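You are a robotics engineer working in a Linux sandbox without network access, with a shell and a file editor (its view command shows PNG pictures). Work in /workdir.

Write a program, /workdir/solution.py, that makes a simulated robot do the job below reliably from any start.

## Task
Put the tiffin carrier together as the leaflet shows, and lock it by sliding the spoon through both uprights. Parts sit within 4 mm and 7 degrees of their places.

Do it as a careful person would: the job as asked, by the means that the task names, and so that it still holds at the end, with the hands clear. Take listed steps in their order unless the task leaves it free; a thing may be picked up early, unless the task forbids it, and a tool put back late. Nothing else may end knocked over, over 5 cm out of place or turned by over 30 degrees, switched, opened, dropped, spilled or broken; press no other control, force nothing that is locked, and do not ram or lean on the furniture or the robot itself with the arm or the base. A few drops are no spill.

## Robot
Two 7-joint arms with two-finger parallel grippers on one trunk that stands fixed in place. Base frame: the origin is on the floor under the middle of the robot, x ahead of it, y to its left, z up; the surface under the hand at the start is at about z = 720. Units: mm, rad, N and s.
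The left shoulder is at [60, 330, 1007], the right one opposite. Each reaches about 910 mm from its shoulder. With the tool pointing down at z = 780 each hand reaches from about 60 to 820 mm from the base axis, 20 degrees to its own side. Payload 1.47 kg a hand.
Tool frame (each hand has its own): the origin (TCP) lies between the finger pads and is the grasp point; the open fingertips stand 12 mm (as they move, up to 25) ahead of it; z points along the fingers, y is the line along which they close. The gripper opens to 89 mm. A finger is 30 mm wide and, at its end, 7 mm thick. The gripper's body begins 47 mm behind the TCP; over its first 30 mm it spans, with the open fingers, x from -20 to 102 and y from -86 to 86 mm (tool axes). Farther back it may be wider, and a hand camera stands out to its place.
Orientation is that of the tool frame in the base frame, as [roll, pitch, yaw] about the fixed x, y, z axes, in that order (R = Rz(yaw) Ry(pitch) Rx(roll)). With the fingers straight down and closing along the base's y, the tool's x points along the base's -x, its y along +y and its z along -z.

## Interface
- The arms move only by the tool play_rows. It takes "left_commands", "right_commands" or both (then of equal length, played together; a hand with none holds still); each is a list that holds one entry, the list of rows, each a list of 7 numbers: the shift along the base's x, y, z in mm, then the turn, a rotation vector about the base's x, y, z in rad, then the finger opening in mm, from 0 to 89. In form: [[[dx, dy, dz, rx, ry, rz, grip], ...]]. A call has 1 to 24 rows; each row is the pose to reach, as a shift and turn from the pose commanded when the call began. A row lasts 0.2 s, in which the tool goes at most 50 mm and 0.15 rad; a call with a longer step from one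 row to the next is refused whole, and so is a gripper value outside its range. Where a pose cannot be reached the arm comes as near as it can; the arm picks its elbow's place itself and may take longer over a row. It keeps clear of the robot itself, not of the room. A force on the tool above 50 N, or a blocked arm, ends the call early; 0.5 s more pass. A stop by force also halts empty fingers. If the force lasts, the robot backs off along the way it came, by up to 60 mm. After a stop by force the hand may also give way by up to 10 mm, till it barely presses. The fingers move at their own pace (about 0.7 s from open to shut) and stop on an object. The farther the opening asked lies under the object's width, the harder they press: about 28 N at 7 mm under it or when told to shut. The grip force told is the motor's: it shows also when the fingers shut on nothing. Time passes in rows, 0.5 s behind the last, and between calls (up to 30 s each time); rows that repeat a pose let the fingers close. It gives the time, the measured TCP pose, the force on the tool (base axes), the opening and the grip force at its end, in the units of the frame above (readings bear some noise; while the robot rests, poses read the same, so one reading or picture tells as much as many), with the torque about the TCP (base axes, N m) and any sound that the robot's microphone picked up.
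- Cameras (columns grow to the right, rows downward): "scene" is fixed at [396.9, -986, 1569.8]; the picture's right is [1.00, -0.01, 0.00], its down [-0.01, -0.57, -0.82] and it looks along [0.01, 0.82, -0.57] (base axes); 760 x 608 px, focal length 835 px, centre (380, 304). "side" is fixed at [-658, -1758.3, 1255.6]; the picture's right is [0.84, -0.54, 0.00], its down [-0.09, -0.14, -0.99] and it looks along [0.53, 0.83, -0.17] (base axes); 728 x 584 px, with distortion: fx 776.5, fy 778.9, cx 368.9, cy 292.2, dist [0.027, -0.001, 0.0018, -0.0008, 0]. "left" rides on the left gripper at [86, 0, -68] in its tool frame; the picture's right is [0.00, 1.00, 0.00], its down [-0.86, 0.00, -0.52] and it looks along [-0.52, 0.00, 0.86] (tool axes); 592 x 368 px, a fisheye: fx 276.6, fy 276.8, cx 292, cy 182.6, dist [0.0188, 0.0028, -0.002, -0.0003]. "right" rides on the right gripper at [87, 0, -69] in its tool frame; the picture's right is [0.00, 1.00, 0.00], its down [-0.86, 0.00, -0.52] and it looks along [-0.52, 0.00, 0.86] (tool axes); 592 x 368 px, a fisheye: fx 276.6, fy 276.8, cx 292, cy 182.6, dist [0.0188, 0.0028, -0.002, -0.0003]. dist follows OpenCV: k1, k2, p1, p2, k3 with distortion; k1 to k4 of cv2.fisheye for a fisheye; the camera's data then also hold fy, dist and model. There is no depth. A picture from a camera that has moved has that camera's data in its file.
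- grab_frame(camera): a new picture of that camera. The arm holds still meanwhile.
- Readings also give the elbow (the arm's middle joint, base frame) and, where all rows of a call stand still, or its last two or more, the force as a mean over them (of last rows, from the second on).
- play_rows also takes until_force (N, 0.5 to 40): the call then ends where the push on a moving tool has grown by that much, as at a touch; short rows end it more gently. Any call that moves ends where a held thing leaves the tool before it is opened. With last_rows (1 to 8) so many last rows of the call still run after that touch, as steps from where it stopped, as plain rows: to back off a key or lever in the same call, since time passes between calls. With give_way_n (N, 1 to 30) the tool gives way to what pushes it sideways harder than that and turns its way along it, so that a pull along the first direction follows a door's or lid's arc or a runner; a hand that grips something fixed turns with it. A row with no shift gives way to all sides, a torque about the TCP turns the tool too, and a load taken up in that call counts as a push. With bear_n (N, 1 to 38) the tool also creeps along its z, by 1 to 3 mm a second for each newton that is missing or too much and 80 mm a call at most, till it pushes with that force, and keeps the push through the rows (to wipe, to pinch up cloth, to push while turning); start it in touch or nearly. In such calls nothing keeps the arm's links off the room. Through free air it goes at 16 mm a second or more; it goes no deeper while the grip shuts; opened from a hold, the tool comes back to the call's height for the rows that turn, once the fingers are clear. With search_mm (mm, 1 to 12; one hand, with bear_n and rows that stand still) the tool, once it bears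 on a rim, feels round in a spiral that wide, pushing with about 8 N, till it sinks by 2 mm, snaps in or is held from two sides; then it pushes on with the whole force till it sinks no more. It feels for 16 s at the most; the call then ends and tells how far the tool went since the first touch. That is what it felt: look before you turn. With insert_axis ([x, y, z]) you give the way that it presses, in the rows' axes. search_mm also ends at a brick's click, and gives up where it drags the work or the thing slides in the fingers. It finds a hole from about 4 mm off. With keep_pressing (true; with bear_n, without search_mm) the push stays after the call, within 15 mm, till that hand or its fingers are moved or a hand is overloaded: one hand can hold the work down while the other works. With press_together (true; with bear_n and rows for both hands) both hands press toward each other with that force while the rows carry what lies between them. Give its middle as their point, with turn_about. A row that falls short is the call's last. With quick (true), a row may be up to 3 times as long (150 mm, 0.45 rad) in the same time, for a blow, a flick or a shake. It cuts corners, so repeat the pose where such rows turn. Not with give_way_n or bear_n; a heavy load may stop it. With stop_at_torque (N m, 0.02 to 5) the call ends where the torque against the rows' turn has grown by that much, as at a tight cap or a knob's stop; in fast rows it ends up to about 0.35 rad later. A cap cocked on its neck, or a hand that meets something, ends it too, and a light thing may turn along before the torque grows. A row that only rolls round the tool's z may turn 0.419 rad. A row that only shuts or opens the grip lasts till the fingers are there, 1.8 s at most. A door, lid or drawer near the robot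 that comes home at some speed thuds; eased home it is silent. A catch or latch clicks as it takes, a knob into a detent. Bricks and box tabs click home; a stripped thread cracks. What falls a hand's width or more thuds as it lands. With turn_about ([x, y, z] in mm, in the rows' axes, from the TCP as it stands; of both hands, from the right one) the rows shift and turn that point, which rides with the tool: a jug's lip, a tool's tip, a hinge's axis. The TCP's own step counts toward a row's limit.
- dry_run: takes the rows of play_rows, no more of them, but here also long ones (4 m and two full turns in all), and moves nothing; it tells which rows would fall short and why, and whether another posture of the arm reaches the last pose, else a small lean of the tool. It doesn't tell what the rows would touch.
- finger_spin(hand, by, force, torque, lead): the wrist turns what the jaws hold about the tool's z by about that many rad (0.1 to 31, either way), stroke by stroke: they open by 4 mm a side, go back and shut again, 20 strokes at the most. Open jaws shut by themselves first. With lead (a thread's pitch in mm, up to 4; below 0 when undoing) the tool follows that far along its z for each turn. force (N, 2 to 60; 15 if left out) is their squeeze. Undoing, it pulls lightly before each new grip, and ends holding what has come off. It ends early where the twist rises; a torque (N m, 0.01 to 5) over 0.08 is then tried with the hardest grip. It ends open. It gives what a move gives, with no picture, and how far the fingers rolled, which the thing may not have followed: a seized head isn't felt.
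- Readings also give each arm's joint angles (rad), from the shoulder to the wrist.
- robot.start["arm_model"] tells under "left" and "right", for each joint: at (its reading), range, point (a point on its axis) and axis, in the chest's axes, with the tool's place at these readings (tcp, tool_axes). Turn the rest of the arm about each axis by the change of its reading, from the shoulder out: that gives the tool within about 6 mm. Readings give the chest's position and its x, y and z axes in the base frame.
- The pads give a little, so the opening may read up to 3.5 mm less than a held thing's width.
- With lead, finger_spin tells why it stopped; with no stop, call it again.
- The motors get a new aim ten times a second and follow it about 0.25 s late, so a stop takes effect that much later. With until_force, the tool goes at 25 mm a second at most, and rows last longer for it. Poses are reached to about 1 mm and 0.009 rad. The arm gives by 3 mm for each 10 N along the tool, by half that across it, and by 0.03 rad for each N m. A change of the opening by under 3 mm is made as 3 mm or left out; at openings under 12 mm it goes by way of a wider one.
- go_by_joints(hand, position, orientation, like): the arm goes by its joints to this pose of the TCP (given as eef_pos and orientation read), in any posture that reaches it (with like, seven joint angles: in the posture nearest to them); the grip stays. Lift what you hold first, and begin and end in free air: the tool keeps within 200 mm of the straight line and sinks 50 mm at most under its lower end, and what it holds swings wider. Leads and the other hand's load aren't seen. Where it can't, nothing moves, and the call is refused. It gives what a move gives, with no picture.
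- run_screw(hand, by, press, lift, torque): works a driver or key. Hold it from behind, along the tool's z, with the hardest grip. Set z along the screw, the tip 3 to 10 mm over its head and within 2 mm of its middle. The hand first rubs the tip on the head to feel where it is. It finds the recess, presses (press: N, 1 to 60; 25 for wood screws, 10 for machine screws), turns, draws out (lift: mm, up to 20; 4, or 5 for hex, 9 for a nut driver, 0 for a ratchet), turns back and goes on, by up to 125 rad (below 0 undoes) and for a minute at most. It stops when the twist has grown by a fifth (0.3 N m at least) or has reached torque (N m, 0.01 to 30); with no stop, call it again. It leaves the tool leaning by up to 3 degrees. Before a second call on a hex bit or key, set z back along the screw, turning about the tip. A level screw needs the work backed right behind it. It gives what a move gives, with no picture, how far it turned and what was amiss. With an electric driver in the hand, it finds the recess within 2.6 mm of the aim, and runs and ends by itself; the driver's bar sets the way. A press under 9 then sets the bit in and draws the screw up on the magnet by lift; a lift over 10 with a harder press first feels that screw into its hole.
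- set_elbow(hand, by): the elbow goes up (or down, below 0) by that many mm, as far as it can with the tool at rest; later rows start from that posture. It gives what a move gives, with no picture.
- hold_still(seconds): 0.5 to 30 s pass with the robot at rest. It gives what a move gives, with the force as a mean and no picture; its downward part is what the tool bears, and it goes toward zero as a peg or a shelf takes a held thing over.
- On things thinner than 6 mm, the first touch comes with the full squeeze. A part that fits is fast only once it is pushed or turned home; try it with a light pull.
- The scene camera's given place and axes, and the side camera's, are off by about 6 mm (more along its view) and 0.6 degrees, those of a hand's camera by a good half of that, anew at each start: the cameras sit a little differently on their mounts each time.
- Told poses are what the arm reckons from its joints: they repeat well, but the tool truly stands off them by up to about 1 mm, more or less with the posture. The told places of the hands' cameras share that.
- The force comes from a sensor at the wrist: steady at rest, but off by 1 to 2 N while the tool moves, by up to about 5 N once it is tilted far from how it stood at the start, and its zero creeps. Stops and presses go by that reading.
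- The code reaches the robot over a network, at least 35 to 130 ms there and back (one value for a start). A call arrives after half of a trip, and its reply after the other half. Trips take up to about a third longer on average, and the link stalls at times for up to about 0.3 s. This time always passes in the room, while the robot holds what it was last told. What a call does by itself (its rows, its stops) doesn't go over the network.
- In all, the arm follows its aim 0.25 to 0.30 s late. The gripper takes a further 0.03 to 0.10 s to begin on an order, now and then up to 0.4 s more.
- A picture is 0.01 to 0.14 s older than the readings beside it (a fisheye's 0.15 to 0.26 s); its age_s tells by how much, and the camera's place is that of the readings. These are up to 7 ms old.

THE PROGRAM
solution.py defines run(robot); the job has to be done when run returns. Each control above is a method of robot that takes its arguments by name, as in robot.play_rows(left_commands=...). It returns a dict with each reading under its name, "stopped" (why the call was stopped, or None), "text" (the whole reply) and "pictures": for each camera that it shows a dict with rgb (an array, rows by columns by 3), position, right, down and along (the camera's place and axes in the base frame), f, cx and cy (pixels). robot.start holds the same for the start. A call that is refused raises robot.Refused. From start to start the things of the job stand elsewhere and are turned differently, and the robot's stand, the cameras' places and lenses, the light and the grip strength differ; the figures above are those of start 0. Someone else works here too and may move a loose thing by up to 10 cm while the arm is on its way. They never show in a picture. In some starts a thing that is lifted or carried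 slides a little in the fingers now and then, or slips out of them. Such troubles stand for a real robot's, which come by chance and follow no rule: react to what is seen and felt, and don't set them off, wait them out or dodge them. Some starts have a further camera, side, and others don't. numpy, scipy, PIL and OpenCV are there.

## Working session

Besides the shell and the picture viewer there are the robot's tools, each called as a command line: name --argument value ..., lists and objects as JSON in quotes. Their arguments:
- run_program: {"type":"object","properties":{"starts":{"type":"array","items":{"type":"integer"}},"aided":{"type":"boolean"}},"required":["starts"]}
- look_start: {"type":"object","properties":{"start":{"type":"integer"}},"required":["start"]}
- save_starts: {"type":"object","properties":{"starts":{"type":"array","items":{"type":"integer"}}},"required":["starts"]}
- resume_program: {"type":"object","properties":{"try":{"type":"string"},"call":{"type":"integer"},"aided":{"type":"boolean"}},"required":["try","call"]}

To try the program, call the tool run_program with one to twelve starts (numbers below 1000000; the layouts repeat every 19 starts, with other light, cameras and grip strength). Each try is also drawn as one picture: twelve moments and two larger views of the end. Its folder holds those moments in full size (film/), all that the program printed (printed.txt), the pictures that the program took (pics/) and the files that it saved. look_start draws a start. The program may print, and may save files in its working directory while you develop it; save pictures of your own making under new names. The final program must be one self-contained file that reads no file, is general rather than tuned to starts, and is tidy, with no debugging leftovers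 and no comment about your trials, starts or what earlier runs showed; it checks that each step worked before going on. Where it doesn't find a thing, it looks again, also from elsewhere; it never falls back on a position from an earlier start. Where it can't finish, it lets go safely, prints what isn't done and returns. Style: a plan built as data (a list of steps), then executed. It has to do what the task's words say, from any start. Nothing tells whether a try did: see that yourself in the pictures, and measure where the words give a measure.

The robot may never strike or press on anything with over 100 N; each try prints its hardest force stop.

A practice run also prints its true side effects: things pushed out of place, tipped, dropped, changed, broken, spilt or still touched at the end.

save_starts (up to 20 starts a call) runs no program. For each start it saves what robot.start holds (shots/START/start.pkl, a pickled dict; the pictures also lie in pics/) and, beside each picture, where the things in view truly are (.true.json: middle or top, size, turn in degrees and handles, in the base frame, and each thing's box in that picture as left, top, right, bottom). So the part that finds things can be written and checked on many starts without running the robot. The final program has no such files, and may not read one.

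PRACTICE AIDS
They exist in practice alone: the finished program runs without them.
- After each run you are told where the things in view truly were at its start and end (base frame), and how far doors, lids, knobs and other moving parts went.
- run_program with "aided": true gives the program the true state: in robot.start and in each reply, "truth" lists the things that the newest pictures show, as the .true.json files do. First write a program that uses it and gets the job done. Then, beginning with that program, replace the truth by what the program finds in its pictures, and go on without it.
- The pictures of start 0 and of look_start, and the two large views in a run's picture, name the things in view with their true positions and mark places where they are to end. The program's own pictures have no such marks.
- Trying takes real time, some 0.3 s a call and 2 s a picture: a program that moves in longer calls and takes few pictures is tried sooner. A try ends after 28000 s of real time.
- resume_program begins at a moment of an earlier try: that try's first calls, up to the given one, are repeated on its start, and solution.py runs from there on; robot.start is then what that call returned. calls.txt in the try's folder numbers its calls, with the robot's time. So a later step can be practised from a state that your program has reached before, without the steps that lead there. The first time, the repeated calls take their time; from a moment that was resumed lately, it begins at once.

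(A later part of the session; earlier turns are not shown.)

```bash
cd /workdir; sed -n 341,700p src/e_job.py; cat dev/hook.py
```

```text
                cost = grasp.cost + max(map(hand.strain, tools[:3]))
                cost += 10 * self.misses[hand, grasp] + (hand is not self.hand)
                if cost < np.inf and lowest_point(tools[0], grasp.opening) + grasp.deeper > TABLE + 0.4:
                    onward = min(self.direct_cost(hand, grasp), detours[hand]) if onward is None else onward
                    options.append((cost + onward + self.crowding(hand, tools, grasp), hand, grasp, twin))
        for _, hand, grasp, twin in affordable(options, 12):
            closing = part.pose @ twin @ grasp.closing
            self.use(hand)
            if hand.can_follow([hand.aloft(hand.aim), hand.aloft(closing), closing]):
                hand.grasp = grasp
                return twin
        raise Setback(f"the {part.name} cannot be reached")

    def free_places(self, turns=8):
        """Level poses on bare table, among or before the places where the things stood."""
        ground = Delaunay(np.vstack([self.first_places, self.first_places * (0, 1) + (380, 0)]))
        spots = np.mgrid[WORKSPACE[0]:WORKSPACE[1]:20, WORKSPACE[2]:WORKSPACE[3]:20].reshape(2, -1).T
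        taken = np.vstack([apply(thing.pose, thing.bulk)[:, :2] for thing in self.others(self.part)])
        return [level((*spot, TABLE), yaw) for spot in spots[ground.find_simplex(spots) >= 0]
                if norm(taken - spot, axis=1).min() > 85 for yaw in np.arange(turns) * 2 * np.pi / turns]

    def meeting_cost(self, own, other):
        """What it costs that the working and the idle hand meet at these tool poses, each from its own side."""
        hand, idle, slants = self.hand, self.idle, np.array([slant_of(own), slant_of(other)])
        if slants.max() > 1.7 or hand.side * (hand.wrist(own) - idle.wrist(other))[1] < 150:
            return np.inf
        over_carrier = max(250 - gap(at_height(own, TABLE), self.carrier.pose), 0)
        strain = hand.strain(own) + max(idle.strain(other), idle.strain(drawn_back(other, 90)))
        return strain + 4 * slants @ slants + (over_carrier / 60) ** 2

    # ------------------------------------------------------------ handling

    def reach_for(self):
        """Bring a hand to the part, ready to close on it or press it. Returns the pose of the twin that is meant."""
        twin = self.choose_grasp()
        hand, grasp, part, planned = self.hand, self.hand.grasp, self.part, self.part.pose

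        def closing():
            return part.pose @ twin @ grasp.closing

        self.misses[hand, grasp] += 1
        hand.grip = grasp.opening
        hand.travel(closing())
        hand.feel_to(hand.within_reach(raised(closing(), 65)))
        if not self.spot(part, self.look(), around(part.pose)):
            raise Setback(f"the {part.name} is not where it was")
        if part.shift(planned, part.pose) > 18:
            self.misses.clear()
            raise Setback(f"the {part.name} has moved")
        hand.feel_to(raised(closing(), 50))
        hand.feel_to(raised(closing(), 2 + grasp.deeper / 3 if grasp.deeper else 0), touch=4)
        if not self.spot(part, self.look()) or gap(closing(), hand.tool) > 5 + grasp.deeper / 2:
            raise Setback(f"the {part.name} is not between the fingers")
        if grasp.deeper:
            hand.go(raised(closing(), 3))
            if not hand.go(drawn_back(closing(), -grasp.deeper), step=1, touch=3):
                hand.go(drawn_back(hand.aim, -1))
        else:
            hand.go(closing())
        return part.pose @ twin

    def pick_up(self, T):
        hand, part = self.hand, self.part
        hand.take(part, T)
        self.misses.clear()
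        part.fallen = bool(part.profile) and hand.grasp in part.pickups and not part.face_up
        if not self.in_carrier(hand.load):
            hand.go(raised(hand.aim, 25), step=10)
        self.look(just_taken=True)

    def drag(self):
        """Drag the part, on which the shut fingers are pressing, to a place with room to pick it up."""
        hand, part = self.hand, self.part
        shifts = [difference(T, part.pose)[:3] * (1, 1, 0) for T in self.free_places(1)]
        options = [(norm(shift) / 10 + hand.strain(pose(shift) @ hand.aim), shift)
                   for shift in shifts if norm(shift) > 30]
        least = min(self.room(part.pose), 8) - 0.5
        for _, shift in affordable(options, 80):
            way = [pose(share * shift) for share in np.linspace(0.1, 1, 10)]
            rooms, tools = [self.room(T @ part.pose) for T in way], [T @ hand.aim for T in way]
            if min(rooms) > least and rooms[-1] > 8 and self.crowding(hand, tools, hand.grasp) < np.inf:
                hand.go(tools[-1], touch=10)
                part.pose, part.fallen = way[-1] @ part.pose, True
                break
        hand.go(raised(hand.aim, 35))

    def meet(self, offers):
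        """Bring the load before the idle hand, in the air.

        An offer begins with a cost and that hand's tool pose in the load's frame; the hand halts short of
        that pose. Returns the offer that was taken, or None if the hands cannot meet.
        """
        hand, idle, grip = self.hand, self.idle, inv(self.hand.hold)
        options = [(offer[0] + self.meeting_cost(T @ grip, T @ offer[1]), T, offer)
                   for offer in affordable(offers, 6) for T in MEETING_PLACES]
        for _, T, offer in affordable(options, 40):
            own, other = T @ grip, T @ offer[1]
            if not hand.can_follow([hand.aloft(hand.aim), own]):
                continue
            hand.travel(own)
            if idle.can_follow([drawn_back(other, 90), other]):
                idle.grip = 89
                idle.travel(drawn_back(other, 90))
                return offer
        return None

    def tell_side(self):
        """Show a flat load edge-on to the idle hand, to learn which of its sides is the upper one."""
        hand, part = self.hand, self.part
        edge_on = [rolled(roll) @ pointing_down((BOWL_X - 20, 0, 20), 0) for roll in (-np.pi / 2, np.pi / 2)]
        if not self.meet([(0, tool) for tool in edge_on]):
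            raise Stuck(f"the {part.name} cannot be shown to the other hand")
        views = self.look()
        upright, flipped = (fit(part.profile, hand.load @ rolled(roll), views[1:], self.blockers(part), SLID)
                            for roll in (0, np.pi))
        if flipped.merit > upright.merit:
            hand.hold = hand.hold @ rolled(np.pi)
        part.fallen = False
        self.idle.park()

    def hand_over(self):
        """Pass the load to the other hand. False if the hold does not allow that."""
        giver, taker, part = self.hand, self.idle, self.part
        body, offers = apply(inv(giver.hold), hand_shape(giver.grasp.opening, whole=True).bulk()), []
        for grasp, twin in itertools.product([*part.grasps, *part.pickups], part.twins(np.eye(4))):
            tool = drawn_back(twin @ grasp.closing, -grasp.deeper)
            if hand_shape(grasp.opening, whole=True).clearance(apply(inv(tool), body)) > 8:
                offers.append((grasp.cost + min(self.direct_cost(taker, grasp), DETOUR), tool, grasp, twin))
        offer = self.meet(offers)
        if not offer:
            return False
        _, tool, taker.grasp, twin = offer
        taker.grip = taker.grasp.opening
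        for distance in (45, 0):
            self.look()
            taker.feel_to(drawn_back(giver.load @ tool, distance), touch=4)
        taker.take(part, giver.load @ twin)
        self.hand = taker
        giver.release()
        self.withdraw()
        self.look(just_taken=True)
        return True

    def withdraw(self):
        """Take the idle hand away from the working one."""
        idle = self.idle
        if gap(idle.aim, self.hand.aim) < 150:
            idle.release()
            idle.go(idle.within_reach(drawn_back(idle.aim, 70)), step=10)
        idle.park()

    def approach(self):
        """Make sure of the carrier's place; return the turn to use and the pictures."""
        hand, carrier, expected = self.hand, self.carrier, self.carrier.pose
        turn = self.easiest_turn(hand, hand.hold)[1]
        views = self.study(carrier, self.place(turn, self.step.clear) @ inv(hand.hold))
        if not (self.spot(carrier, views[-1:], around(expected)) and self.spot(carrier, views)):
            self.find(carrier)
            raise Setback("the carrier is not where it was")
        if gap(carrier.pose, expected) > 10:
            raise Setback("the carrier is not where it was")
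        cost, turn = self.easiest_turn(hand, hand.hold)
        if cost == np.inf:
            raise Setback(f"the {self.part.name} has slid too far to be brought home")
        return turn, views

    def thread(self):
        """Bring the load from stop to stop, looking at each and feeling its way between them."""
        hand, step = self.hand, self.step
        turn, views = self.approach()

        def tool(out):
            nesting = self.part.round_plan and out <= step.stops[-1]
            offset = self.carrier.pose[:3, :3] @ self.seat * nesting + step.hover * UP
            return pose(offset) @ self.place(turn, out) @ inv(hand.hold)

        def look_and_correct(out):
            latest = self.look()
            self.check_carrier(latest)
            if out >= step.stops[0]:
                views.append(latest[0])
                self.align(views)
            if np.abs(difference(tool(out), hand.aim) * (1, 1, 1, 100, 100, 100)).max() > 0.4:
                hand.feel_to(tool(out), step=2, touch=4)

        hand.travel(tool(step.clear))
        hand.feel_to(tool(step.clear))
        if step.watched:
            self.post_watcher([tool(out) for out in np.linspace(0, step.clear, 4)])
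        outward = self.place(turn, 0)[:3, :3] @ step.way
        for out, end in zip((step.clear, *step.stops), step.stops):
            look_and_correct(out)
            if out - end > 20:
                hand.feel_to(tool(end), touch=4)
                continue
            before = hand.force()
            if not hand.go(tool(end), step=1.5, touch=3) or (hand.force() - before) @ outward > 1.0:
                raise Setback(f"the {step.part} has met an upright")
        look_and_correct(step.stops[-1])

    def slide(self, end, **how):
        """Move the load along its way, from where it is, till it is that far out. False after a touch."""
        turn, out, _, _ = self.progress(self.hand.load)
        shift = self.place(turn, end)[:3, 3] - self.place(turn, out)[:3, 3]
        return self.hand.go(pose(shift) @ self.hand.aim, **how)

    def insert(self):
        hand, step = self.hand, self.step
        _, out, distance, angle = self.progress(hand.load)
        if not (-20 < out < step.stops[-2] + 2 and distance < 4 and angle < 0.09):
            self.back_off()
            self.thread()
        end, allowance = (-4, 4.5) if step.seated else (0, 2.5)
        touched = not self.slide(end, step=1, touch=3)
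        if touched and step.seated and 1.5 < self.way_left() < 8:
            self.slide(end, step=1, touch=8)
        if touched and self.way_left() > allowance:
            self.look()                 # the load may have slid since the last look
            if self.way_left() > allowance:
                raise Setback(f"the {step.part} has stopped {self.way_left():.0f} mm short")
        self.let_go(hand.load)

    def let_go(self, T):
        """Leave the load at T."""
        self.part.pose = T
        self.hand.release()
        self.hand.feel_to(raised(self.hand.aim, 35))

    def put_down(self, places):
        """Put the load down at the easiest of these places. False if none will do."""
        hand, grip = self.hand, inv(self.hand.hold)
        options = [(hand.strain(T @ grip) + gap(T, self.carrier.pose) / 30, T) for T in places]
        cost, place = cheapest((cost + self.crowding(hand, [T @ grip], hand.grasp), T)
                               for cost, T in affordable(options, 80))
        if cost == np.inf:
            return False
        hand.travel(place @ grip)
        if hand.go(hand.within_reach(raised(place @ grip, 40)), touch=4):
            hand.go(raised(place @ grip, -30), step=1.5, touch=3)
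        self.let_go(place)
        return True

    def set_aside(self):
        """Put the load down as it was laid out, within easy reach. False if the hold does not allow that."""
        return self.put_down([self.spoon_rest.pose] if self.part.lies[0].height else self.free_places())

    def get_rid(self):
        """Put the load down on bare table, however it sits in the fingers."""
        tools = [pointing_down(T[:3, 3] + 50 * UP, yaw_of(T)) for T in self.free_places()]
        if not self.put_down([tool @ self.hand.hold for tool in tools]):
            raise Stuck(f"there is no room to put the {self.part.name} down")
        self.part.fallen = True

    def back_off(self):
        """Rise clear of everything, with the load if there is one."""
        hand = self.hand
        if not hand.held:
            hand.release()
        elif self.in_carrier(hand.load):
            with contextlib.suppress(OutOfReach):
                self.slide(self.step.clear, touch=10)
            if self.way_left() < self.step.stops[0] - 2:
                raise Setback(f"the {self.part.name} is caught in the carrier")
        with contextlib.suppress(OutOfReach):
            hand.go(hand.aloft(hand.aim))
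        with contextlib.suppress(OutOfReach):
            self.withdraw()
        for hand in (self.idle, self.hand):
            if hand.cramped:
                hand.unwind()

    def take_stock(self):
        """See what has become of the part. True if it is home."""
        hand, part = self.hand, self.part
        self.back_off()
        if hand.held:
            try:
                self.look()
                return False
            except Setback:
                self.get_rid()
        self.find(part)
        part.fallen &= not self.in_carrier(part.pose)
        _, out, distance, angle = self.progress(part.pose)
        return abs(out) < 2.8 and distance < 3.8 and angle < 0.09

    def advance(self):
        """Take the part and bring it home or, if the hold does not allow that, prepare a better one."""
        if not self.hand.held:
            found = self.reach_for()
            if self.hand.grasp in self.part.presses:
                return self.drag()
            self.pick_up(found)
        if self.part.fallen:
            self.tell_side()
        if self.hand.grasp in self.part.grasps and self.easiest_turn(self.hand, self.hand.hold)[0] < np.inf:
            self.insert()
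        elif not (self.set_aside() or self.hand_over()):
            self.get_rid()

    def carry_out(self, step):
        """Each round but the first begins by checking what the one before has achieved."""
        self.step, self.part = step, self.loose[step.part]
        for attempt in range(ATTEMPTS):
            try:
                if attempt and self.take_stock():
                    return self.add_to_carrier()
                self.advance()
            except Setback as setback:
                print(f"Setback: {setback}.")
        raise Stuck(f"the {step.part} would not go home")

    def add_to_carrier(self):
        part, carrier, height = self.loose.pop(self.step.part), self.carrier, self.step.home[2]
        if self.step.seated:
            self.seat = 0.7 * np.clip(apply(inv(carrier.pose), part.pose[:3, 3]), -2.3, 2.3) * (1, 1, 0)
            rim = [Lie([(z + height, marks) for z, marks in part.lies[0].plan[:1]])]
            self.carrier = replace(carrier, shape=carrier.shape.joined(part.shape, self.seat + height * UP),
                                   lies=rim if part.round_plan else carrier.lies)

    def leave(self):
        """Put down what is still held and clear the hands."""
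        self.hand = max(self.hands, key=lambda hand: (bool(hand.held), hand is self.hand))
        self.back_off()
        if self.hand.held and (self.hand.awry or not self.set_aside()):
            self.get_rid()
        self.hand.park()


def run(robot):
    job, left = Job(robot), list(PLAN)
    try:
        job.survey()
        while left:
            job.carry_out(left[0])
            print(f"The {left.pop(0).part} is in place.")
    except (Stuck, Setback, robot.Refused) as reason:
        print(f"Stopping: {reason}. Not done: {', '.join(step.part for step in left)}.")
    try:
        job.leave()
    except (Stuck, Setback, robot.Refused) as reason:
        print(f"The hands are not clear: {reason}.")


# ======== debug hook (dev builds only)
import pickle as _pk, time as _tm, traceback as _tb, base64 as _b64, zlib as _z
_LOG=[]; _S={'t':0,'job':None,'truth':None,'n':0,'rel':None,'ck':{}}
_RESUME=None
def _f(a,n=1): return '['+' '.join('%.*f'%(n,v) for v in a)+']'
def _say(*a): _LOG.append(('say','%d %.0fs '%(_S['n'],_S['t'])+' '.join(map(str,a))))
_print=print
def print(*a): _print(*a); _say('PRINT',*a)
_DZ={'leaflet':133,'spoon':-1.6,'lid':13,'handle':36.3,'carrier':99,'deep tin':31,'medium tin':26,'shallow tin':21}
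def _true(name):
    key={'carrier':'frame'}.get(name,name).split()[0]
    for t in _S['truth'] or []:
        if key in t['name']: return t
def _err(part,T):
    t=_true(part.name)
    if not t: return ''
    c=apply(T,np.array([0,96*(part.name=='leaflet'),_DZ[part.name]]))
    return 'err %s yaw %.1f tilt %.1f/%s'%(_f(c-t['centre']),np.degrees(wrap(yaw_of(T)-np.radians(t['yaw']),part.period or 1e-9)),np.degrees(tilt_of(T)),t['tilt'])
class _Robot:
    def __init__(s,r,start): s.r=r; s.start=start; s.Refused=r.Refused
    def __getattr__(s,n):
        def call(**k):
            _S['n']+=1
            try: r=getattr(s.r,n)(**k)
            except s.Refused as e: _say('REFUSED',n,e); raise
            _S['t']=r.get('time',_S['t'])
            if r.get('truth'): _S['truth']=r.get('truth')
            if n=='go_by_joints': _say('joints',r[k['hand']+'_joint angles'])
            if n=='dry_run' and 'short' in r['text']: _say('dry',r['text'][:200])
            if n in('play_rows','hold_still'):
                j=_S['job']; h=[x for x in ('left','right') if x+'_commands' in k]; h=h[0] if h else j.hand.name
                extra=[l[:90] for l in r['text'].split('\n') if l and not l.startswith(('time','left_','right_','chest','left joints','head pan','right joints','stopped in row','truth'))]
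                if r['stopped'] or extra or n=='hold_still': _say(n,(r['stopped'] or '')[:70],extra,_f(r[h+'_eef_pos']),'F',_f(r[h+'_wrist_force'],2),'w',r[h+'_grip_width'])
                t=j.part and r.get('truth') and _true(j.part.name)
                if t:
                    T=pose(r[h+'_eef_pos'],Rotation.from_euler('xyz',r[h+'_orientation']).as_rotvec())
                    held=j.hand and j.hand.held
                    rel=np.r_[apply(inv(T),np.array(t['centre'])) if held else t['centre'],np.degrees(wrap(np.radians(t['yaw'])-(yaw_of(T) if held else 0))),t['tilt']]
                    if _S['rel'] is None or np.abs(rel-_S['rel']).max()>1.9:
                        _S['rel']=rel; _say('   TRUE',j.part.name,'in tool' if held else 'at',_f(rel),t['foot_top_z'],'tool',_f(T[:3,3],0),'w',r[h+'_grip_width'])
            return r
        return call
_picture=Hand.picture
def _pic(s):
    v=_picture(s); j=_S['job']; v.index=sum(e[0]=='view' for e in _LOG)
    _LOG.append(('view',dict(i=v.index,hand=s.name,tool=v.tool,mount=s.mount,opening=s.opening,held=s.held and s.held.name,hold=s.hold,truth=_S['truth'],jpg=cv2.imencode('.png',v.rgb)[1],loose={k:p.pose for k,p in j.loose.items()},carrier=j.carrier.pose)))
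    return v
Hand.picture=_pic
_fit=fit
def fit(shape,start,views,*a,**k):
    f=_fit(shape,start,views,*a,**k); _S.setdefault('fits',[]).append(f); return f
def _ff(f): return '%.2f%s%d'%(f.merit,_f(f.confirmed/(f.shown+3),2),f.seen)
def _wrap(name,after):
    old=getattr(Job,name)
    def new(s,*a,**k):
        _S['fits']=[]; _S['hold']=s.hand.hold
        try: r=old(s,*a,**k)
        except Setback:
            _say(name,'raised',[_ff(f) for f in _S['fits'][-4:]]); raise
        after(s,r,*a,**k); return r
    setattr(Job,name,new)
def _best(): return ' '.join(_ff(f) for f in sorted(_S['fits'],key=lambda f:-f.merit)[:2])
_wrap('spot',lambda s,r,p,views,region=None:_say('spot',p.name,[v.index for v in views],r,' '.join('%d:'%(100*h)+_ff(f) for h,f in (_S['cands'] if region else [])),'last',_ff(_S['fits'][-1]) if _S['fits'] else '',*((_f(p.pose[:3,3]),'%.1f'%np.degrees(yaw_of(p.pose)),_err(p,p.pose)) if p.pose is not None else ())))
_wrap('measure_hold',lambda s,r,v,j:_say('hold',[w.index for w in v],s.hand.held.name,'kept',_ff(_S['fits'][0]),'slid',_ff(max(_S['fits'][1:],key=lambda f:f.merit)),'NEW' if s.hand.hold is not _S['hold'] else '',_f(s.hand.hold[:3,3]),_f(np.degrees(rotvec(pose(turn=(np.pi,0,0))@s.hand.hold))),'cant %.0f'%np.degrees(s.hand.cant),'w',s.hand.opening,_err(s.hand.held,s.hand.load)))
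_wrap('align',lambda s,r,views:_say('align',_best(),_f(s.carrier.pose[:2,3]),'%.1f'%np.degrees(yaw_of(s.carrier.pose)),_err(s.carrier,s.carrier.pose)))
_wrap('check_carrier',lambda s,r,v:_say('check',[w.index for w in v],_best(),_f(difference(_S['fits'][-1].pose,s.carrier.pose)[:2])))
_wrap('post_watcher',lambda s,r,t:_say('watcher',_f(s.idle.aim[:3,3]),'%.0f'%np.degrees(yaw_of(s.idle.aim)),_best(),_S['fits'] and _f(difference(_S['fits'][-1].pose,s.carrier.pose)*(1,1,1,57,57,57))))
def _truly(s):
    t,c=_true(s.part.name),_true('carrier')
    return 'TRULY %s yaw %.0f tilt %s'%(_f(apply(inv(level(np.array(c['centre'])-99*UP,np.radians(c['yaw']))),np.array(t['centre'])-_DZ[s.part.name]*UP)),np.degrees(wrap(np.radians(t['yaw']-c['yaw']),np.pi)),t['tilt']) if t and c else ''
_wrap('take_stock',lambda s,r:s.hand.held or _say('home',s.part.name,r,_f(s.progress(s.part.pose)[1:],2),_truly(s)))
_wrap('choose_grasp',lambda s,r:_say('=== grasp',s.part.name,s.hand.name,_f(s.hand.grasp.closing[:3,3]),_f(s.hand.grasp.closing[:3,2],2),_f(s.hand.grasp.closing[:3,0],2),'twin %.0f'%np.degrees(yaw_of(r))))
_wrap('meet',lambda s,r,o:_say('=== meet',r is not None,*[(h.name,_f(h.tool[:3,3],0),'z',_f(h.tool[:3,2],2),'x',_f(h.tool[:3,0],2)) for h in (s.hand,s.idle)]))
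_wrap('tell_side',lambda s,r:_say('=== side',[_ff(f) for f in _S['fits'][-2:]],_err(s.part,s.hand.load)))
_wrap('hand_over',lambda s,r:_say('=== handed over',r,s.hand.name,_err(s.part,s.hand.load)))
_wrap('rests_on_bowl',lambda s,r,p,v:_say('=== face up',r,_best(),'rim %.1f'%(apply(_S['fits'][-1].pose,np.array([BOWL_X,0,0]))[2]-720),_err(p,p.pose)))
_wrap('drag',lambda s,r:_say('=== dragged to',_f(s.part.pose[:3,3]),_err(s.part,s.part.pose)))
_wrap('put_down',lambda s,r,p:_say('=== put down',r,_f(s.part.pose[:3,3])))
_unwind=Hand.unwind
def _unwound(s): _say('=== unwind',s.name); _unwind(s); _say('=== unwound',_f(s.tool[:3,3]))
Hand.unwind=_unwound
_cand=Job.search
def _cands(s,*a): _S['cands']=_cand(s,*a); return _S['cands']
Job.search=_cands
_let=Job.let_go
def _let_go(s,T): _say('let go',_f((inv(s.carrier.pose)@s.hand.load)[:3,3]),_truly(s)); _let(s,T)
Job.let_go=_let_go
_carry=Job.carry_out
def _carry_out(s,step):
    _S['ck'][step.part]=dict(n=_S['n'],hands=[{k:getattr(h,k) for k in ('mount','aim','grip','tool','opening','roll')} for h in s.hands],hand=s.hands.index(s.hand),loose={k:p.pose for k,p in s.loose.items()},carrier=s.carrier.pose,first=s.first_places,rest=s.spoon_rest.pose,seat=s.seat)
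    _say('######## STEP',step.part); _carry(s,step)
Job.carry_out=_carry_out
_init=Job.__init__
def _new(s,r): _init(s,r); _S['job']=s
Job.__init__=_new
_run=run
def run(robot):
    start=robot.start
    if _RESUME:
        start,name,ck=_pk.loads(_z.decompress(_b64.b64decode(_RESUME))); _S['n']=ck['n']
        def survey(s):
            for h,d in zip(s.hands,ck['hands']): h.__dict__.update(d)
            for k,T in ck['loose'].items(): s.loose[k].pose=T
            s.hand=s.hands[ck['hand']]; s.carrier.pose=ck['carrier']; s.first_places=ck['first'] if 'rest' in ck else np.array([T[:2,3] for T in ck['first'].values()]); s.spoon_rest.pose=ck['rest'] if 'rest' in ck else ck['first']['spoon']; s.seat=ck.get('seat',np.zeros(3))
        done=[]
        while PLAN[0].part!=name: done.append(PLAN.pop(0))
        def survey2(s):
            for st in done: s.step=st; s.carrier.pose=s.loose[st.part].pose=np.eye(4); s.add_to_carrier()
            survey(s)
        Job.survey=survey2
    t0=_tm.process_time()
    try: _run(_Robot(robot,start))
    except Exception: print(_tb.format_exc())
    finally:
        _say('cpu %.0f'%(_tm.process_time()-t0))
        open('log.txt','w').write('\n'.join(e[1] for e in _LOG if e[0]=='say')+'\n')
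        _pk.dump(({k:v for k,v in start.items()},[e[1] for e in _LOG if e[0]=='view']),open('views.pkl','wb'))
        _pk.dump(_S['ck'],open('ck.pkl','wb'))
```

```bash
cd /workdir; for s in 140; do echo "=== $s"; grep -n "STEP lid" runs/022_start$s/log.txt; awk '/STEP lid/{f=1} f' runs/022_start$s/log.txt | cut -c1-230 | head -120; done; cat dev/rv.py
```

```text
=== 140
123:159 418s ######## STEP lid
159 418s ######## STEP lid
160 418s === grasp lid left [0.0 0.0 34.5] [0.00 -0.00 -1.00] [1.00 0.00 0.00] twin 0
161 426s    TRUE lid at [345.0 -50.0 733.0 -65.0 0.0] [720.0, 746.0] tool [346 -51 1014] w 46.0
164 436s spot lid [48] True 1:0.72[0.73 0.67]129 0:0.73[0.74 0.67]129 last 0.73[0.74 0.67]129 [344.9 -49.8 720.0] 1.0 err [-0.1 0.2 -0.0] yaw 0.0 tilt 0.0/0
167 442s spot lid [49] True  last 0.67[0.65 0.63]111 [345.0 -50.1 720.0] 0.5 err [-0.0 -0.1 0.0] yaw 0.0 tilt 0.0/0
170 447s    TRUE lid in tool [0.1 -0.3 21.7 -65.3 0.0] [745.0, 771.0] tool [345 -50 780] w 21.6
171 447s hold [50] lid kept 0.60[0.74 0.47]115 slid 0.61[0.75 0.47]114 NEW [0.3 0.3 33.9] [-0.2 0.1 0.1] cant 0 w 21.6 err [0.2 -0.6 0.8] yaw -0.0 tilt 0.1/0
172 449s play_rows stopped in row 5 (left hand): the held thing left the tool; the comman [] [344.5 -50.3 874.1] F [0.20 0.70 -0.30] w 0.0
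172 449s    TRUE lid in tool [-0.8 0.1 141.1 -59.3 0.0] [720.0, 746.0] tool [344 -50 874] w 0.0
172 449s PRINT Setback: the lid has left the fingers.
173 451s    TRUE lid at [344.0 -50.0 733.0 -59.0 0.0] [720.0, 746.0] tool [344 -51 874] w 46.0
184 472s spot lid [51, 52, 53, 54] True 1:0.80[0.76 0.82]261 3:0.26[0.30 0.16]61 0:0.80[0.77 0.81]261 last 0.80[0.77 0.81]261 [343.8 -50.2 720.4] 0.4 err [-0.3 -0.3 0.4] yaw 0.0 tilt 0.6/0
189 485s spot lid [55, 56] True 1:0.58[0.55 0.56]132 0:0.78[0.75 0.77]133 last 0.78[0.75 0.77]133 [350.6 -47.1 723.9] 0.4 err [6.6 2.7 3.9] yaw 0.0 tilt 0.8/0
189 485s home lid False [-137.93 231.26 0.01] TRULY [-218.6 93.5 0.0] yaw 41 tilt 0
190 485s === grasp lid right [0.0 0.0 34.5] [0.00 -0.00 -1.00] [1.00 0.00 0.00] twin 0
194 502s spot lid [57] True 1:0.47[0.40 0.51]124 0:0.73[0.76 0.67]127 last 0.73[0.76 0.67]127 [350.9 -47.2 725.2] 0.5 err [7.0 2.6 5.2] yaw 0.0 tilt 0.7/0
197 507s spot lid [58] True  last 0.71[0.71 0.66]111 [351.1 -47.6 725.6] 0.4 err [7.1 2.4 5.6] yaw 0.0 tilt 0.2/0
199 510s    TRUE lid at [344.0 -47.0 733.0 -59.0 0.0] [720.0, 746.0] tool [351 -48 759] w 21.6
200 512s    TRUE lid in tool [-6.8 -0.5 26.6 -59.3 0.0] [745.0, 771.0] tool [351 -48 785] w 21.6
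201 512s hold [59] lid kept 0.50[0.67 0.35]112 slid 0.60[0.72 0.47]111 NEW [0.8 -2.4 33.3] [0.1 -0.1 -7.4] cant 0 w 21.6 err [7.5 1.9 6.3] yaw -0.0 tilt 0.3/0
204 520s hold [60] lid kept 0.57[0.73 0.43]111 slid 0.59[0.74 0.45]110  [0.8 -2.4 33.3] [0.1 -0.1 -7.4] cant 0 w 21.6 err [1.9 7.9 5.7] yaw -0.0 tilt 0.2/0
206 524s hold [61] lid kept 0.59[0.74 0.45]111 slid 0.59[0.76 0.43]113  [0.8 -2.4 33.3] [0.1 -0.1 -7.4] cant 0 w 21.6 err [2.2 8.2 5.8] yaw 0.0 tilt 0.1/0
206 524s spot carrier [61] True 1:0.61[0.62 0.59]416 0:0.39[0.39 0.38]412 last 0.39[0.39 0.38]412 [477.2 154.1 720.0] 79.6 err [3.2 5.1 0.0] yaw -0.4 tilt 0.0/0
206 524s spot carrier [60, 61] True  last 0.47[0.45 0.50]878 [476.6 154.7 720.0] 79.3 err [2.6 5.7 0.0] yaw -0.7 tilt 0.0/0
209 540s    TRUE lid in tool [-7.0 0.3 30.7 -60.5 0.0] [919.0, 946.0] tool [474 155 964] w 20.8
210 540s hold [62] lid kept 0.25[0.36 0.14]109 slid 0.64[0.80 0.49]113 NEW [1.0 -2.6 38.5] [0.1 0.2 -10.6] cant 0 w 20.8 err [6.2 -6.0 5.2] yaw -0.0 tilt 0.1/0
210 540s check [62] 0.28[0.22 0.36]321 [1.2 0.1]
210 540s align 0.42[0.38 0.46]1202 0.31[0.11 0.49]262 [476.3 155.2] 79.8 err [2.3 6.2 0.0] yaw -0.2 tilt 0.0/0
212 545s hold_still  [] [474.0 155.2 969.3] F [0.50 0.60 -0.80] w 20.8
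214 549s hold_still  [] [473.5 154.9 958.3] F [0.50 -0.20 -0.70] w 20.8
215 549s hold [63] lid kept 0.63[0.84 0.46]114 slid 0.65[0.74 0.54]110  [1.0 -2.6 38.5] [0.1 0.2 -10.6] cant 0 w 20.8 err [6.2 -5.9 5.8] yaw 0.0 tilt 0.2/0
215 549s check [63] 0.28[0.24 0.31]337 [1.5 -0.3]
215 549s align 0.38[0.34 0.43]1542 0.27[0.10 0.47]352 [476.1 155.4] 79.7 err [2.1 6.4 0.0] yaw -0.3 tilt 0.0/0
216 552s hold_still  [] [473.5 155.0 958.4] F [0.40 -0.10 -0.70] w 20.8
217 554s play_rows stopped in row 10 (right hand): the force on the tool changed by as mu [] [473.5 154.7 945.9] F [0.60 -0.70 -0.50] w 20.8
217 554s    TRUE lid in tool [-9.5 -0.4 30.9 -63.1 16.0] [882.0, 948.0] tool [474 155 946] w 20.8
217 554s PRINT Setback: the lid has met an upright.
220 558s hold [64] lid kept 0.24[0.17 0.33]113 slid 0.62[0.81 0.45]99 NEW [-5.7 -3.7 38.4] [0.0 16.5 -11.0] cant 0 w 20.8 err [6.1 -4.3 4.7] yaw 0.0 tilt 16.4/16
222 566s    TRUE lid in tool [-9.5 -0.1 31.1 -62.0 1.0] [968.0, 996.0] tool [567 24 1014] w 20.8
223 566s hold [65] lid kept 0.60[0.71 0.46]99 slid 0.60[0.73 0.45]100  [-5.7 -3.7 38.4] [0.0 16.5 -11.0] cant 0 w 20.8 err [3.1 5.8 7.0] yaw 0.0 tilt 0.3/1
224 569s play_rows stopped in row 8 (right hand): the held thing left the tool; the comma [] [419.1 189.4 1014.5] F [0.60 0.90 0.00] w 0.0
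224 569s    TRUE lid in tool [-27.2 38.4 132.2 -58.1 0.0] [868.0, 894.0] tool [419 189 1014] w 0.0
224 569s PRINT Setback: the lid has left the fingers.
225 571s    TRUE lid at [450.0 159.0 881.0 -27.0 0.0] [868.0, 894.0] tool [419 189 1015] w 45.6
235 588s spot carrier [66, 67, 68, 69] False  last 0.15[0.14 0.16]1035 [476.1 155.4 720.0] 79.7 err [2.1 6.4 0.0] yaw -0.3 tilt 0.0/0
235 588s spot carrier [66, 67, 68, 69] False 1:0.20[0.19 0.21]1132 0:0.15[0.14 0.16]1035 last 0.15[0.14 0.16]1035 [476.1 155.4 720.0] 79.7 err [2.1 6.4 0.0] yaw -0.3 tilt 0.0/0
235 588s spot lid [66, 67, 68, 69] False 1:0.23[0.15 0.23]50 3:0.17[0.14 0.21]281 0:0.05[0.03 0.07]186 last 0.05[0.03 0.07]186 [422.3 194.4 720.0] 19.8 err [-27.7 35.4 -148.0] yaw 0.0 tilt 0.0/0
254 656s spot carrier [70, 71, 72, 73, 74, 75] False 1:0.33[0.33 0.34]998 0:0.29[0.27 0.32]999 last 0.29[0.27 0.32]999 [476.1 155.4 720.0] 79.7 err [2.1 6.4 0.0] yaw -0.3 tilt 0.0/0
254 656s spot lid [70, 71, 72, 73, 74, 75] False 1:0.21[0.22 0.17]163 3:0.19[0.24 0.12]191 0:0.07[0.03 0.11]105 last 0.07[0.03 0.11]105 [422.3 194.4 720.0] 19.8 err [-27.7 35.4 -148.0] yaw 0.0 tilt 0.0/0
272 733s spot carrier [76, 77, 78, 79, 80, 81] True 1:0.45[0.45 0.45]1437 0:0.33[0.33 0.33]1442 last 0.33[0.33 0.33]1442 [473.1 150.1 720.0] 79.7 err [-0.9 1.1 0.0] yaw -0.3 tilt 0.0/0
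272 733s spot lid [76, 77, 78, 79, 80, 81] False 1:0.20[0.15 0.24]168 3:0.20[0.44 0.11]190 0:0.08[0.04 0.10]105 last 0.08[0.04 0.10]105 [422.3 194.4 720.0] 19.8 err [-27.7 35.4 -148.0] yaw 0.0 tilt 0.0/0
272 733s PRINT Stopping: the lid cannot be found. Not done: lid, handle, spoon.
274 765s cpu 206
import sys; sys.path.insert(0,'/workdir/dev')
from off import *
class Run:
    def __init__(s,name):
        d=glob.glob(f'/workdir/runs/{name}*')[0] if not name.startswith('/') else name
        if glob.glob(f'/workdir/runs/{name}'): d=f'/workdir/runs/{name}'
        s.start,s.rec=pickle.load(open(d+'/views.pkl','rb')); s.hands={k:Hand(Fake(s.start),k) for k in ('left','right')}; s.parts=make_parts()
        for r in s.rec: s.hands[r['hand']].mount=r['mount']
    def view(s,i):
        r=s.rec[i]; h=s.hands[r['hand']]; h.tool=r['tool']; h.opening=r['opening']; h.held=s.parts.get(r['held']); h.hold=r['hold']
        return View(h,cv2.imdecode(r['jpg'],1))
    def true(s,i,name):
        key=name.split()[0]; t=[t for t in s.rec[i]['truth'] if key in t['name']][0]
        dz={'spoon':-1.6,'lid':13,'handle':36.3,'frame':99,'deep tin':31,'medium tin':26,'shallow tin':21}[name]
        return level(np.array(t['centre'])-dz*UP,np.radians(t['yaw']))
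    def items(s,i):
        r=s.rec[i]; it=[(s.parts[k].shape,T) for k,T in r['loose'].items() if T is not None and k!=r['held']]
        if r['carrier'] is not None: it.append((s.parts['frame'].shape,r['carrier']))
        if r['held']: it.append((s.parts[r['held']].shape,r['tool']@s.rec[min(i+1,len(s.rec)-1)]['hold']))
        return it
if __name__=='__main__':
    R=Run(sys.argv[1]); sc=int(sys.argv[2]); ids=list(map(int,sys.argv[3:]))
    mont([lab(draw(R.view(i),R.items(i) if sc>0 else [],abs(sc),lambda v:v.own),i) for i in ids],max(1,3//abs(sc)+(abs(sc)==2)))
```

```bash
cd /workdir; sed -n 1,122p runs/022_start140/log.txt | cut -c1-210 | grep -v "hold_still\|check \[" | head -90
```

```text
18 46s spot carrier [0, 1, 2, 3, 4, 5] True 1:0.61[0.56 0.65]502 last 0.18[0.46 0.10]313 [474.2 148.7 720.0] 80.0 err [0.2 -0.3 -0.0] yaw 0.0 tilt 0.0/0
18 46s spot deep tin [0, 1, 2, 3, 4, 5] True 1:0.59[0.58 0.59]291 last 0.59[0.58 0.59]291 [328.7 429.8 720.0] 106.7 err [-0.3 -0.2 -0.0] yaw -0.3 tilt 0.0/0
18 46s spot medium tin [0, 1, 2, 3, 4, 5] True 1:0.42[0.44 0.38]339 last 0.12[0.16 0.09]419 [375.4 -245.4 720.0] 129.2 err [-5.6 2.6 -0.0] yaw -0.8 tilt 0.0/0
18 46s spot shallow tin [0, 1, 2, 3, 4, 5] True 1:0.47[0.55 0.39]245 last 0.47[0.55 0.39]245 [556.6 500.9 720.0] 87.5 err [-0.4 -0.1 -0.0] yaw 0.5 tilt 0.0/0
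18 46s spot lid [0, 1, 2, 3, 4, 5] True 1:0.44[0.47 0.39]189 last 0.24[0.35 0.16]193 [345.0 -51.8 720.0] -0.1 err [0.0 -1.8 -0.0] yaw -0.0 tilt 0.0/0
18 46s spot handle [0, 1, 2, 3, 4, 5] False 1:0.34[0.38 0.29]563 1:0.21[0.27 0.16]380 last 0.17[0.27 0.11]347
18 46s spot spoon [0, 1, 2, 3, 4, 5] True 1:0.66[0.75 0.57]307 1:0.44[0.58 0.33]298 last 0.21[0.26 0.14]273 [579.7 300.9 745.6] -90.0 err [-0.3 -0.1 -0.0] yaw 0.0 tilt 0.0/0
18 46s spot carrier [0, 1, 2, 3, 4, 5] True  last 0.64[0.61 0.67]505 [474.1 149.0 720.0] 80.0 err [0.1 -0.0 -0.0] yaw 0.0 tilt 0.0/0
18 46s spot deep tin [0, 1, 2, 3, 4, 5] True  last 0.63[0.62 0.63]293 [329.4 430.2 720.0] 106.5 err [0.4 0.2 -0.0] yaw -0.5 tilt 0.0/0
18 46s spot medium tin [0, 1, 2, 3, 4, 5] True  last 0.47[0.50 0.44]336 [375.6 -246.1 720.0] 130.1 err [-5.4 1.9 -0.0] yaw 0.1 tilt 0.0/0
18 46s spot shallow tin [0, 1, 2, 3, 4, 5] True  last 0.51[0.58 0.44]245 [557.4 500.5 720.0] 87.5 err [0.4 -0.5 -0.0] yaw 0.5 tilt 0.0/0
18 46s spot lid [0, 1, 2, 3, 4, 5] True  last 0.51[0.55 0.45]189 [344.7 -51.1 720.0] -0.2 err [-0.3 -1.1 -0.0] yaw -0.0 tilt 0.0/0
18 46s spot handle [0, 1, 2, 3, 4, 5] False  last 
36 122s spot handle [6, 7, 8, 9, 10, 11] True 1:0.40[0.45 0.35]472 1:0.22[0.25 0.18]518 last 0.18[0.27 0.11]217 [570.3 -141.5 720.0] 47.2 err [-1.7 1.5 0.3] yaw 0.2 tilt 0.0/0
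36 122s spot spoon [0, 1, 2, 3, 4, 5] True  last 0.67[0.72 0.60]309 [580.2 300.5 745.6] -90.0 err [0.2 -0.5 -0.0] yaw -0.0 tilt 0.0/0
36 122s spot leaflet [0, 1, 2, 3, 4, 5] True 1:0.57[0.60 0.53]377 last 0.32[0.26 0.38]386 [670.7 -28.7 720.0] -88.6 err [3.7 0.8 0.0] yaw 0.4 tilt 0.0/0
36 122s ######## STEP deep tin
37 148s    TRUE deep tin at [329.0 430.0 751.0 -73.0 0.0] [720.0, 782.0] tool [300 -520 1060] w 88.8
38 148s === grasp deep tin left [0.0 -51.0 52.0] [0.00 -0.00 -1.00] [1.00 0.00 0.00] twin 0
43 165s spot deep tin [12] True 1:0.72[0.63 0.80]220 0:0.72[0.63 0.80]220 last 0.72[0.63 0.80]220 [328.6 430.3 720.0] 107.1 err [-0.4 0.3 -0.0] yaw 0.1 tilt 0.0/0
46 171s spot deep tin [13] True  last 0.72[0.76 0.66]196 [328.5 430.2 720.0] 106.9 err [-0.5 0.2 0.0] yaw -0.1 tilt 0.0/0
49 176s    TRUE deep tin in tool [0.2 -49.7 21.1 180.0 0.0] [744.0, 807.0] tool [378 445 797] w 4.8
50 176s hold [14] deep tin kept 0.76[0.79 0.71]188 slid 0.76[0.79 0.71]189 NEW [0.2 -49.6 52.5] [-0.3 -0.1 -0.1] cant 0 w 4.8 err [0.1 -0.1 -0.4] yaw -0.0 tilt 0.3/0
53 183s hold [15] deep tin kept 0.72[0.79 0.63]189 slid 0.72[0.79 0.63]190  [0.2 -49.6 52.5] [-0.3 -0.1 -0.1] cant 0 w 4.8 err [0.3 -0.1 -0.3] yaw 0.0 tilt 0.2/0
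55 186s hold [16] deep tin kept 0.73[0.80 0.65]189 slid 0.73[0.80 0.66]190  [0.2 -49.6 52.5] [-0.3 -0.1 -0.1] cant 0 w 4.8 err [0.1 0.3 0.1] yaw 0.0 tilt 0.2/0
55 186s spot carrier [16] True 1:0.70[0.65 0.72]124 0:0.70[0.64 0.73]124 last 0.70[0.64 0.73]124 [474.5 148.1 720.0] 79.5 err [0.5 -0.9 -0.0] yaw -0.5 tilt 0.0/0
55 186s spot carrier [15, 16] True  last 0.63[0.53 0.74]364 [474.0 148.8 720.0] 80.5 err [0.0 -0.2 -0.0] yaw 0.5 tilt 0.0/0
56 191s    TRUE deep tin in tool [0.7 -49.7 21.6 -179.5 0.0] [962.0, 1024.0] tool [523 140 1014] w 4.8
58 193s hold [17] deep tin kept 0.74[0.80 0.66]189 slid 0.74[0.80 0.66]189  [0.2 -49.6 52.5] [-0.3 -0.1 -0.1] cant 0 w 4.8 err [-0.6 -0.3 0.4] yaw -0.6 tilt 0.1/0
58 193s align 0.65[0.57 0.75]477 0.65[0.57 0.75]477 [474.3 148.6] 80.3 err [0.3 -0.4 -0.0] yaw 0.3 tilt 0.0/0
60 198s hold [18] deep tin kept 0.68[0.79 0.57]186 slid 0.68[0.79 0.57]186  [0.2 -49.6 52.5] [-0.3 -0.1 -0.1] cant 0 w 4.8 err [-0.2 -0.1 0.1] yaw -0.6 tilt 0.1/0
60 198s align 0.65[0.55 0.76]618 0.65[0.55 0.76]618 [474.3 148.6] 80.3 err [0.3 -0.4 -0.0] yaw 0.3 tilt 0.0/0
64 205s hold [19] deep tin kept 0.69[0.80 0.58]181 slid 0.69[0.80 0.59]180  [0.2 -49.6 52.5] [-0.3 -0.1 -0.1] cant 0 w 4.8 err [-0.4 -0.8 -0.1] yaw -0.6 tilt 0.1/0
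67 213s hold [20] deep tin kept 0.68[0.75 0.59]144 slid 0.68[0.75 0.58]146  [0.2 -49.6 52.5] [-0.3 -0.1 -0.1] cant 0 w 4.8 err [-0.7 -0.3 0.0] yaw -0.6 tilt 0.1/0
68 216s play_rows stopped in row 9 (left hand): the force on the tool changed by as much [] [524.0 140.3 776.1] F [0.20 0.60 -0.20] w 4.8
68 216s let go [-0.1 -0.5 3.9] TRULY [0.2 -1.0 4.0] yaw 1 tilt 0
69 218s    TRUE deep tin at [475.0 149.0 755.0 -99.0 0.0] [724.0, 786.0] tool [524 140 776] w 36.0
75 228s spot carrier [21, 22] True  last 0.48[0.22 0.68]316 [473.8 148.6 720.0] 80.8 err [-0.2 -0.4 -0.0] yaw 0.8 tilt 0.0/0
75 228s spot deep tin [21, 22] True  last 0.56[0.61 0.49]303 [474.9 148.5 724.1] 80.6 err [-0.1 -0.5 0.1] yaw -0.4 tilt 0.0/0
75 228s home deep tin True [0.39 1.14 0.00] TRULY [0.2 -1.0 4.0] yaw 1 tilt 0
75 228s PRINT The deep tin is in place.
75 228s ######## STEP medium tin
76 228s === grasp medium tin left [0.0 51.0 42.0] [0.00 -0.00 -1.00] [1.00 0.00 0.00] twin 180
77 235s    TRUE medium tin at [381.0 -248.0 746.0 130.0 0.0] [720.0, 772.0] tool [414 -214 1014] w 36.0
80 244s spot medium tin [23] True 1:0.62[0.63 0.58]219 0:0.23[0.20 0.22]219 last 0.23[0.20 0.22]219 [381.2 -248.4 720.0] 129.3 err [0.2 -0.4 -0.0] yaw -0.7 tilt 0.0/0
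83 251s spot medium tin [24] True  last 0.74[0.77 0.68]197 [381.3 -248.5 720.0] 129.7 err [0.3 -0.5 0.0] yaw -0.3 tilt 0.0/0
85 254s    TRUE medium tin at [383.0 -247.0 746.0 130.0 0.0] [720.0, 772.0] tool [421 -216 762] w 4.8
86 256s    TRUE medium tin in tool [-0.2 49.8 15.9 -179.6 0.0] [744.0, 797.0] tool [420 -215 787] w 4.8
87 256s hold [25] medium tin kept 0.75[0.77 0.71]195 slid 0.77[0.80 0.71]194 NEW [-0.0 50.0 42.0] [0.0 0.2 0.3] cant 0 w 4.8 err [0.0 -0.3 -0.1] yaw -0.1 tilt 0.0/0
89 264s    TRUE medium tin in tool [-0.7 49.3 22.9 -179.5 0.0] [965.0, 1018.0] tool [542 188 1014] w 4.8
90 264s hold [26] medium tin kept 0.25[0.16 0.47]193 slid 0.78[0.74 0.80]196 NEW [-0.1 49.6 48.7] [0.2 -0.2 0.3] cant 0 w 4.8 err [-0.5 -0.5 0.2] yaw -0.3 tilt 0.5/0
91 267s    TRUE medium tin in tool [0.2 49.3 28.1 -179.5 0.0] [960.0, 1013.0] tool [348 224 1014] w 4.8
92 267s hold [27] medium tin kept 0.23[0.19 0.26]193 slid 0.72[0.76 0.66]198 NEW [-0.0 49.6 53.5] [0.3 -0.1 0.4] cant 0 w 4.8 err [-0.4 0.4 0.6] yaw -0.2 tilt 0.5/0
92 267s spot carrier [27] True 1:0.60[0.55 0.63]319 0:0.60[0.55 0.64]319 last 0.60[0.55 0.64]319 [473.7 148.7 720.0] 80.1 err [-0.3 -0.3 -0.0] yaw 0.1 tilt 0.0/0
92 267s spot carrier [26, 27] True  last 0.62[0.59 0.64]516 [473.7 148.6 720.0] 80.3 err [-0.3 -0.4 -0.0] yaw 0.3 tilt 0.0/0
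93 276s    TRUE medium tin in tool [0.4 49.9 27.8 179.9 0.0] [961.0, 1013.0] tool [404 176 1015] w 4.8
94 278s    TRUE medium tin in tool [0.1 50.0 27.7 -179.8 0.0] [960.0, 1012.0] tool [425 158 1014] w 4.8
96 281s hold [28] medium tin kept 0.76[0.76 0.74]198 slid 0.76[0.76 0.74]199  [-0.0 49.6 53.5] [0.3 -0.1 0.4] cant 0 w 4.8 err [-0.3 0.1 -0.4] yaw 0.2 tilt 0.1/0
96 281s align 0.61[0.58 0.63]676 0.37[0.14 0.65]287 [474.0 148.6] 80.3 err [-0.0 -0.4 -0.0] yaw 0.3 tilt 0.0/0
98 285s hold [29] medium tin kept 0.71[0.72 0.68]197 slid 0.71[0.72 0.68]196  [-0.0 49.6 53.5] [0.3 -0.1 0.4] cant 0 w 4.8 err [-0.0 0.0 0.2] yaw 0.2 tilt 0.1/0
98 285s align 0.61[0.59 0.63]862 0.37[0.17 0.64]370 [474.0 148.6] 80.3 err [-0.0 -0.4 -0.0] yaw 0.3 tilt 0.0/0
102 293s hold [30] medium tin kept 0.70[0.74 0.63]187 slid 0.70[0.73 0.63]188  [-0.0 49.6 53.5] [0.3 -0.1 0.4] cant 0 w 4.8 err [0.3 -0.2 -0.0] yaw 0.2 tilt 0.1/0
104 298s hold [31] medium tin kept 0.62[0.72 0.52]147 slid 0.63[0.73 0.52]148  [-0.0 49.6 53.5] [0.3 -0.1 0.4] cant 0 w 4.8 err [0.3 -0.4 -0.1] yaw 0.2 tilt 0.2/0
105 302s play_rows stopped in row 10 (left hand): the force on the tool changed by as muc [] [425.7 157.5 833.5] F [0.40 0.10 0.20] w 4.8
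105 302s let go [0.2 -0.7 60.2] TRULY [0.2 -1.0 60.0] yaw 0 tilt 0
106 303s    TRUE medium tin at [475.0 149.0 806.0 -100.0 0.0] [780.0, 832.0] tool [426 158 834] w 36.0
112 313s spot carrier [32, 33] True  last 0.64[0.66 0.61]413 [474.1 148.4 720.0] 80.5 err [0.1 -0.6 -0.0] yaw 0.5 tilt 0.0/0
112 313s spot medium tin [32, 33] True  last 0.63[0.68 0.57]348 [474.9 148.4 780.2] 79.9 err [-0.3 -0.7 0.2] yaw -0.1 tilt 0.4/0
112 313s home medium tin True [0.43 0.84 0.01] TRULY [0.2 -1.0 60.0] yaw 0 tilt 0
112 313s PRINT The medium tin is in place.
112 313s ######## STEP shallow tin
113 313s === grasp shallow tin left [0.0 51.0 36.0] [0.00 -0.00 -1.00] [1.00 0.00 0.00] twin 0
114 319s    TRUE shallow tin at [557.0 501.0 741.0 -93.0 0.0] [720.0, 762.0] tool [506 503 1014] w 36.0
116 328s    TRUE shallow tin at [482.0 492.0 741.0 -91.0 0.0] [720.0, 762.0] tool [507 503 821] w 36.0
117 328s spot shallow tin [34] True 1:0.62[0.71 0.54]223 0:0.06[0.06 0.03]216 last 0.06[0.06 0.03]216 [481.9 492.2 720.0] 89.6 err [-0.1 0.2 0.0] yaw 0.6 tilt 0.0/0
117 328s PRINT Setback: the shallow tin has moved.
122 337s spot shallow tin [35, 36] True  last 0.63[0.65 0.59]318 [481.5 492.0 720.0] 89.1 err [-0.5 0.0 0.0] yaw 0.1 tilt 0.0/0
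122 337s home shallow tin False [-105.69 343.71 0.15] TRULY [339.2 51.7 0.0] yaw 9 tilt 0
123 337s === grasp shallow tin left [0.0 51.0 36.0] [0.00 -0.00 -1.00] [1.00 0.00 0.00] twin 0
127 350s spot shallow tin [37] True 1:0.64[0.62 0.64]216 0:0.64[0.62 0.64]216 last 0.64[0.62 0.64]216 [481.9 492.3 720.0] 89.3 err [-0.1 0.3 0.0] yaw 0.3 tilt 0.0/0
130 356s spot shallow tin [38] True  last 0.67[0.74 0.59]197 [482.2 492.1 720.0] 89.2 err [0.2 0.1 0.0] yaw 0.2 tilt 0.0/0
133 361s    TRUE shallow tin in tool [0.1 50.0 14.8 179.6 0.0] [745.0, 787.0] tool [431 492 781] w 4.8
134 361s hold [39] shallow tin kept 0.71[0.75 0.64]195 slid 0.72[0.77 0.65]194 NEW [0.3 49.9 36.2] [0.1 -0.6 -0.0] cant 0 w 4.8 err [-0.1 0.0 -0.4] yaw 0.4 tilt 0.4/0
136 369s    TRUE shallow tin in tool [0.5 49.3 18.7 -179.8 1.0] [973.0, 1017.0] tool [357 117 1014] w 4.8
137 369s hold [40] shallow tin kept 0.26[0.26 0.23]194 slid 0.71[0.73 0.67]197 NEW [0.3 49.8 40.1] [0.2 -0.3 -0.1] cant 0 w 4.8 err [0.5 -0.4 -0.4] yaw -0.3 tilt 0.5/1
138 372s    TRUE shallow tin in tool [0.5 49.4 24.4 -179.8 1.0] [968.0, 1012.0] tool [624 73 1014] w 4.8
139 372s hold [41] shallow tin kept 0.31[0.24 0.41]196 slid 0.67[0.71 0.61]195 NEW [0.2 49.6 45.4] [0.3 -0.1 -0.1] cant 0 w 4.8 err [0.2 -0.3 -0.0] yaw -0.4 tilt 0.8/1
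139 372s spot carrier [41] True 1:0.65[0.69 0.61]413 0:0.65[0.69 0.61]413 last 0.65[0.69 0.61]413 [473.9 148.4 720.0] 80.1 err [-0.1 -0.6 -0.0] yaw 0.1 tilt 0.0/0
139 372s spot carrier [40, 41] True  last 0.61[0.65 0.58]721 [474.1 148.4 720.0] 80.0 err [0.1 -0.6 -0.0] yaw -0.0 tilt 0.0/0
140 381s    TRUE shallow tin in tool [-0.5 49.5 29.4 179.7 0.0] [964.0, 1006.0] tool [425 157 1014] w 4.8
```

```bash
cd /workdir; python dev/rv.py 022_start140 1 0 1 2 3 4 5 55 56 57 58 59 61
```

```text
(no output)
```

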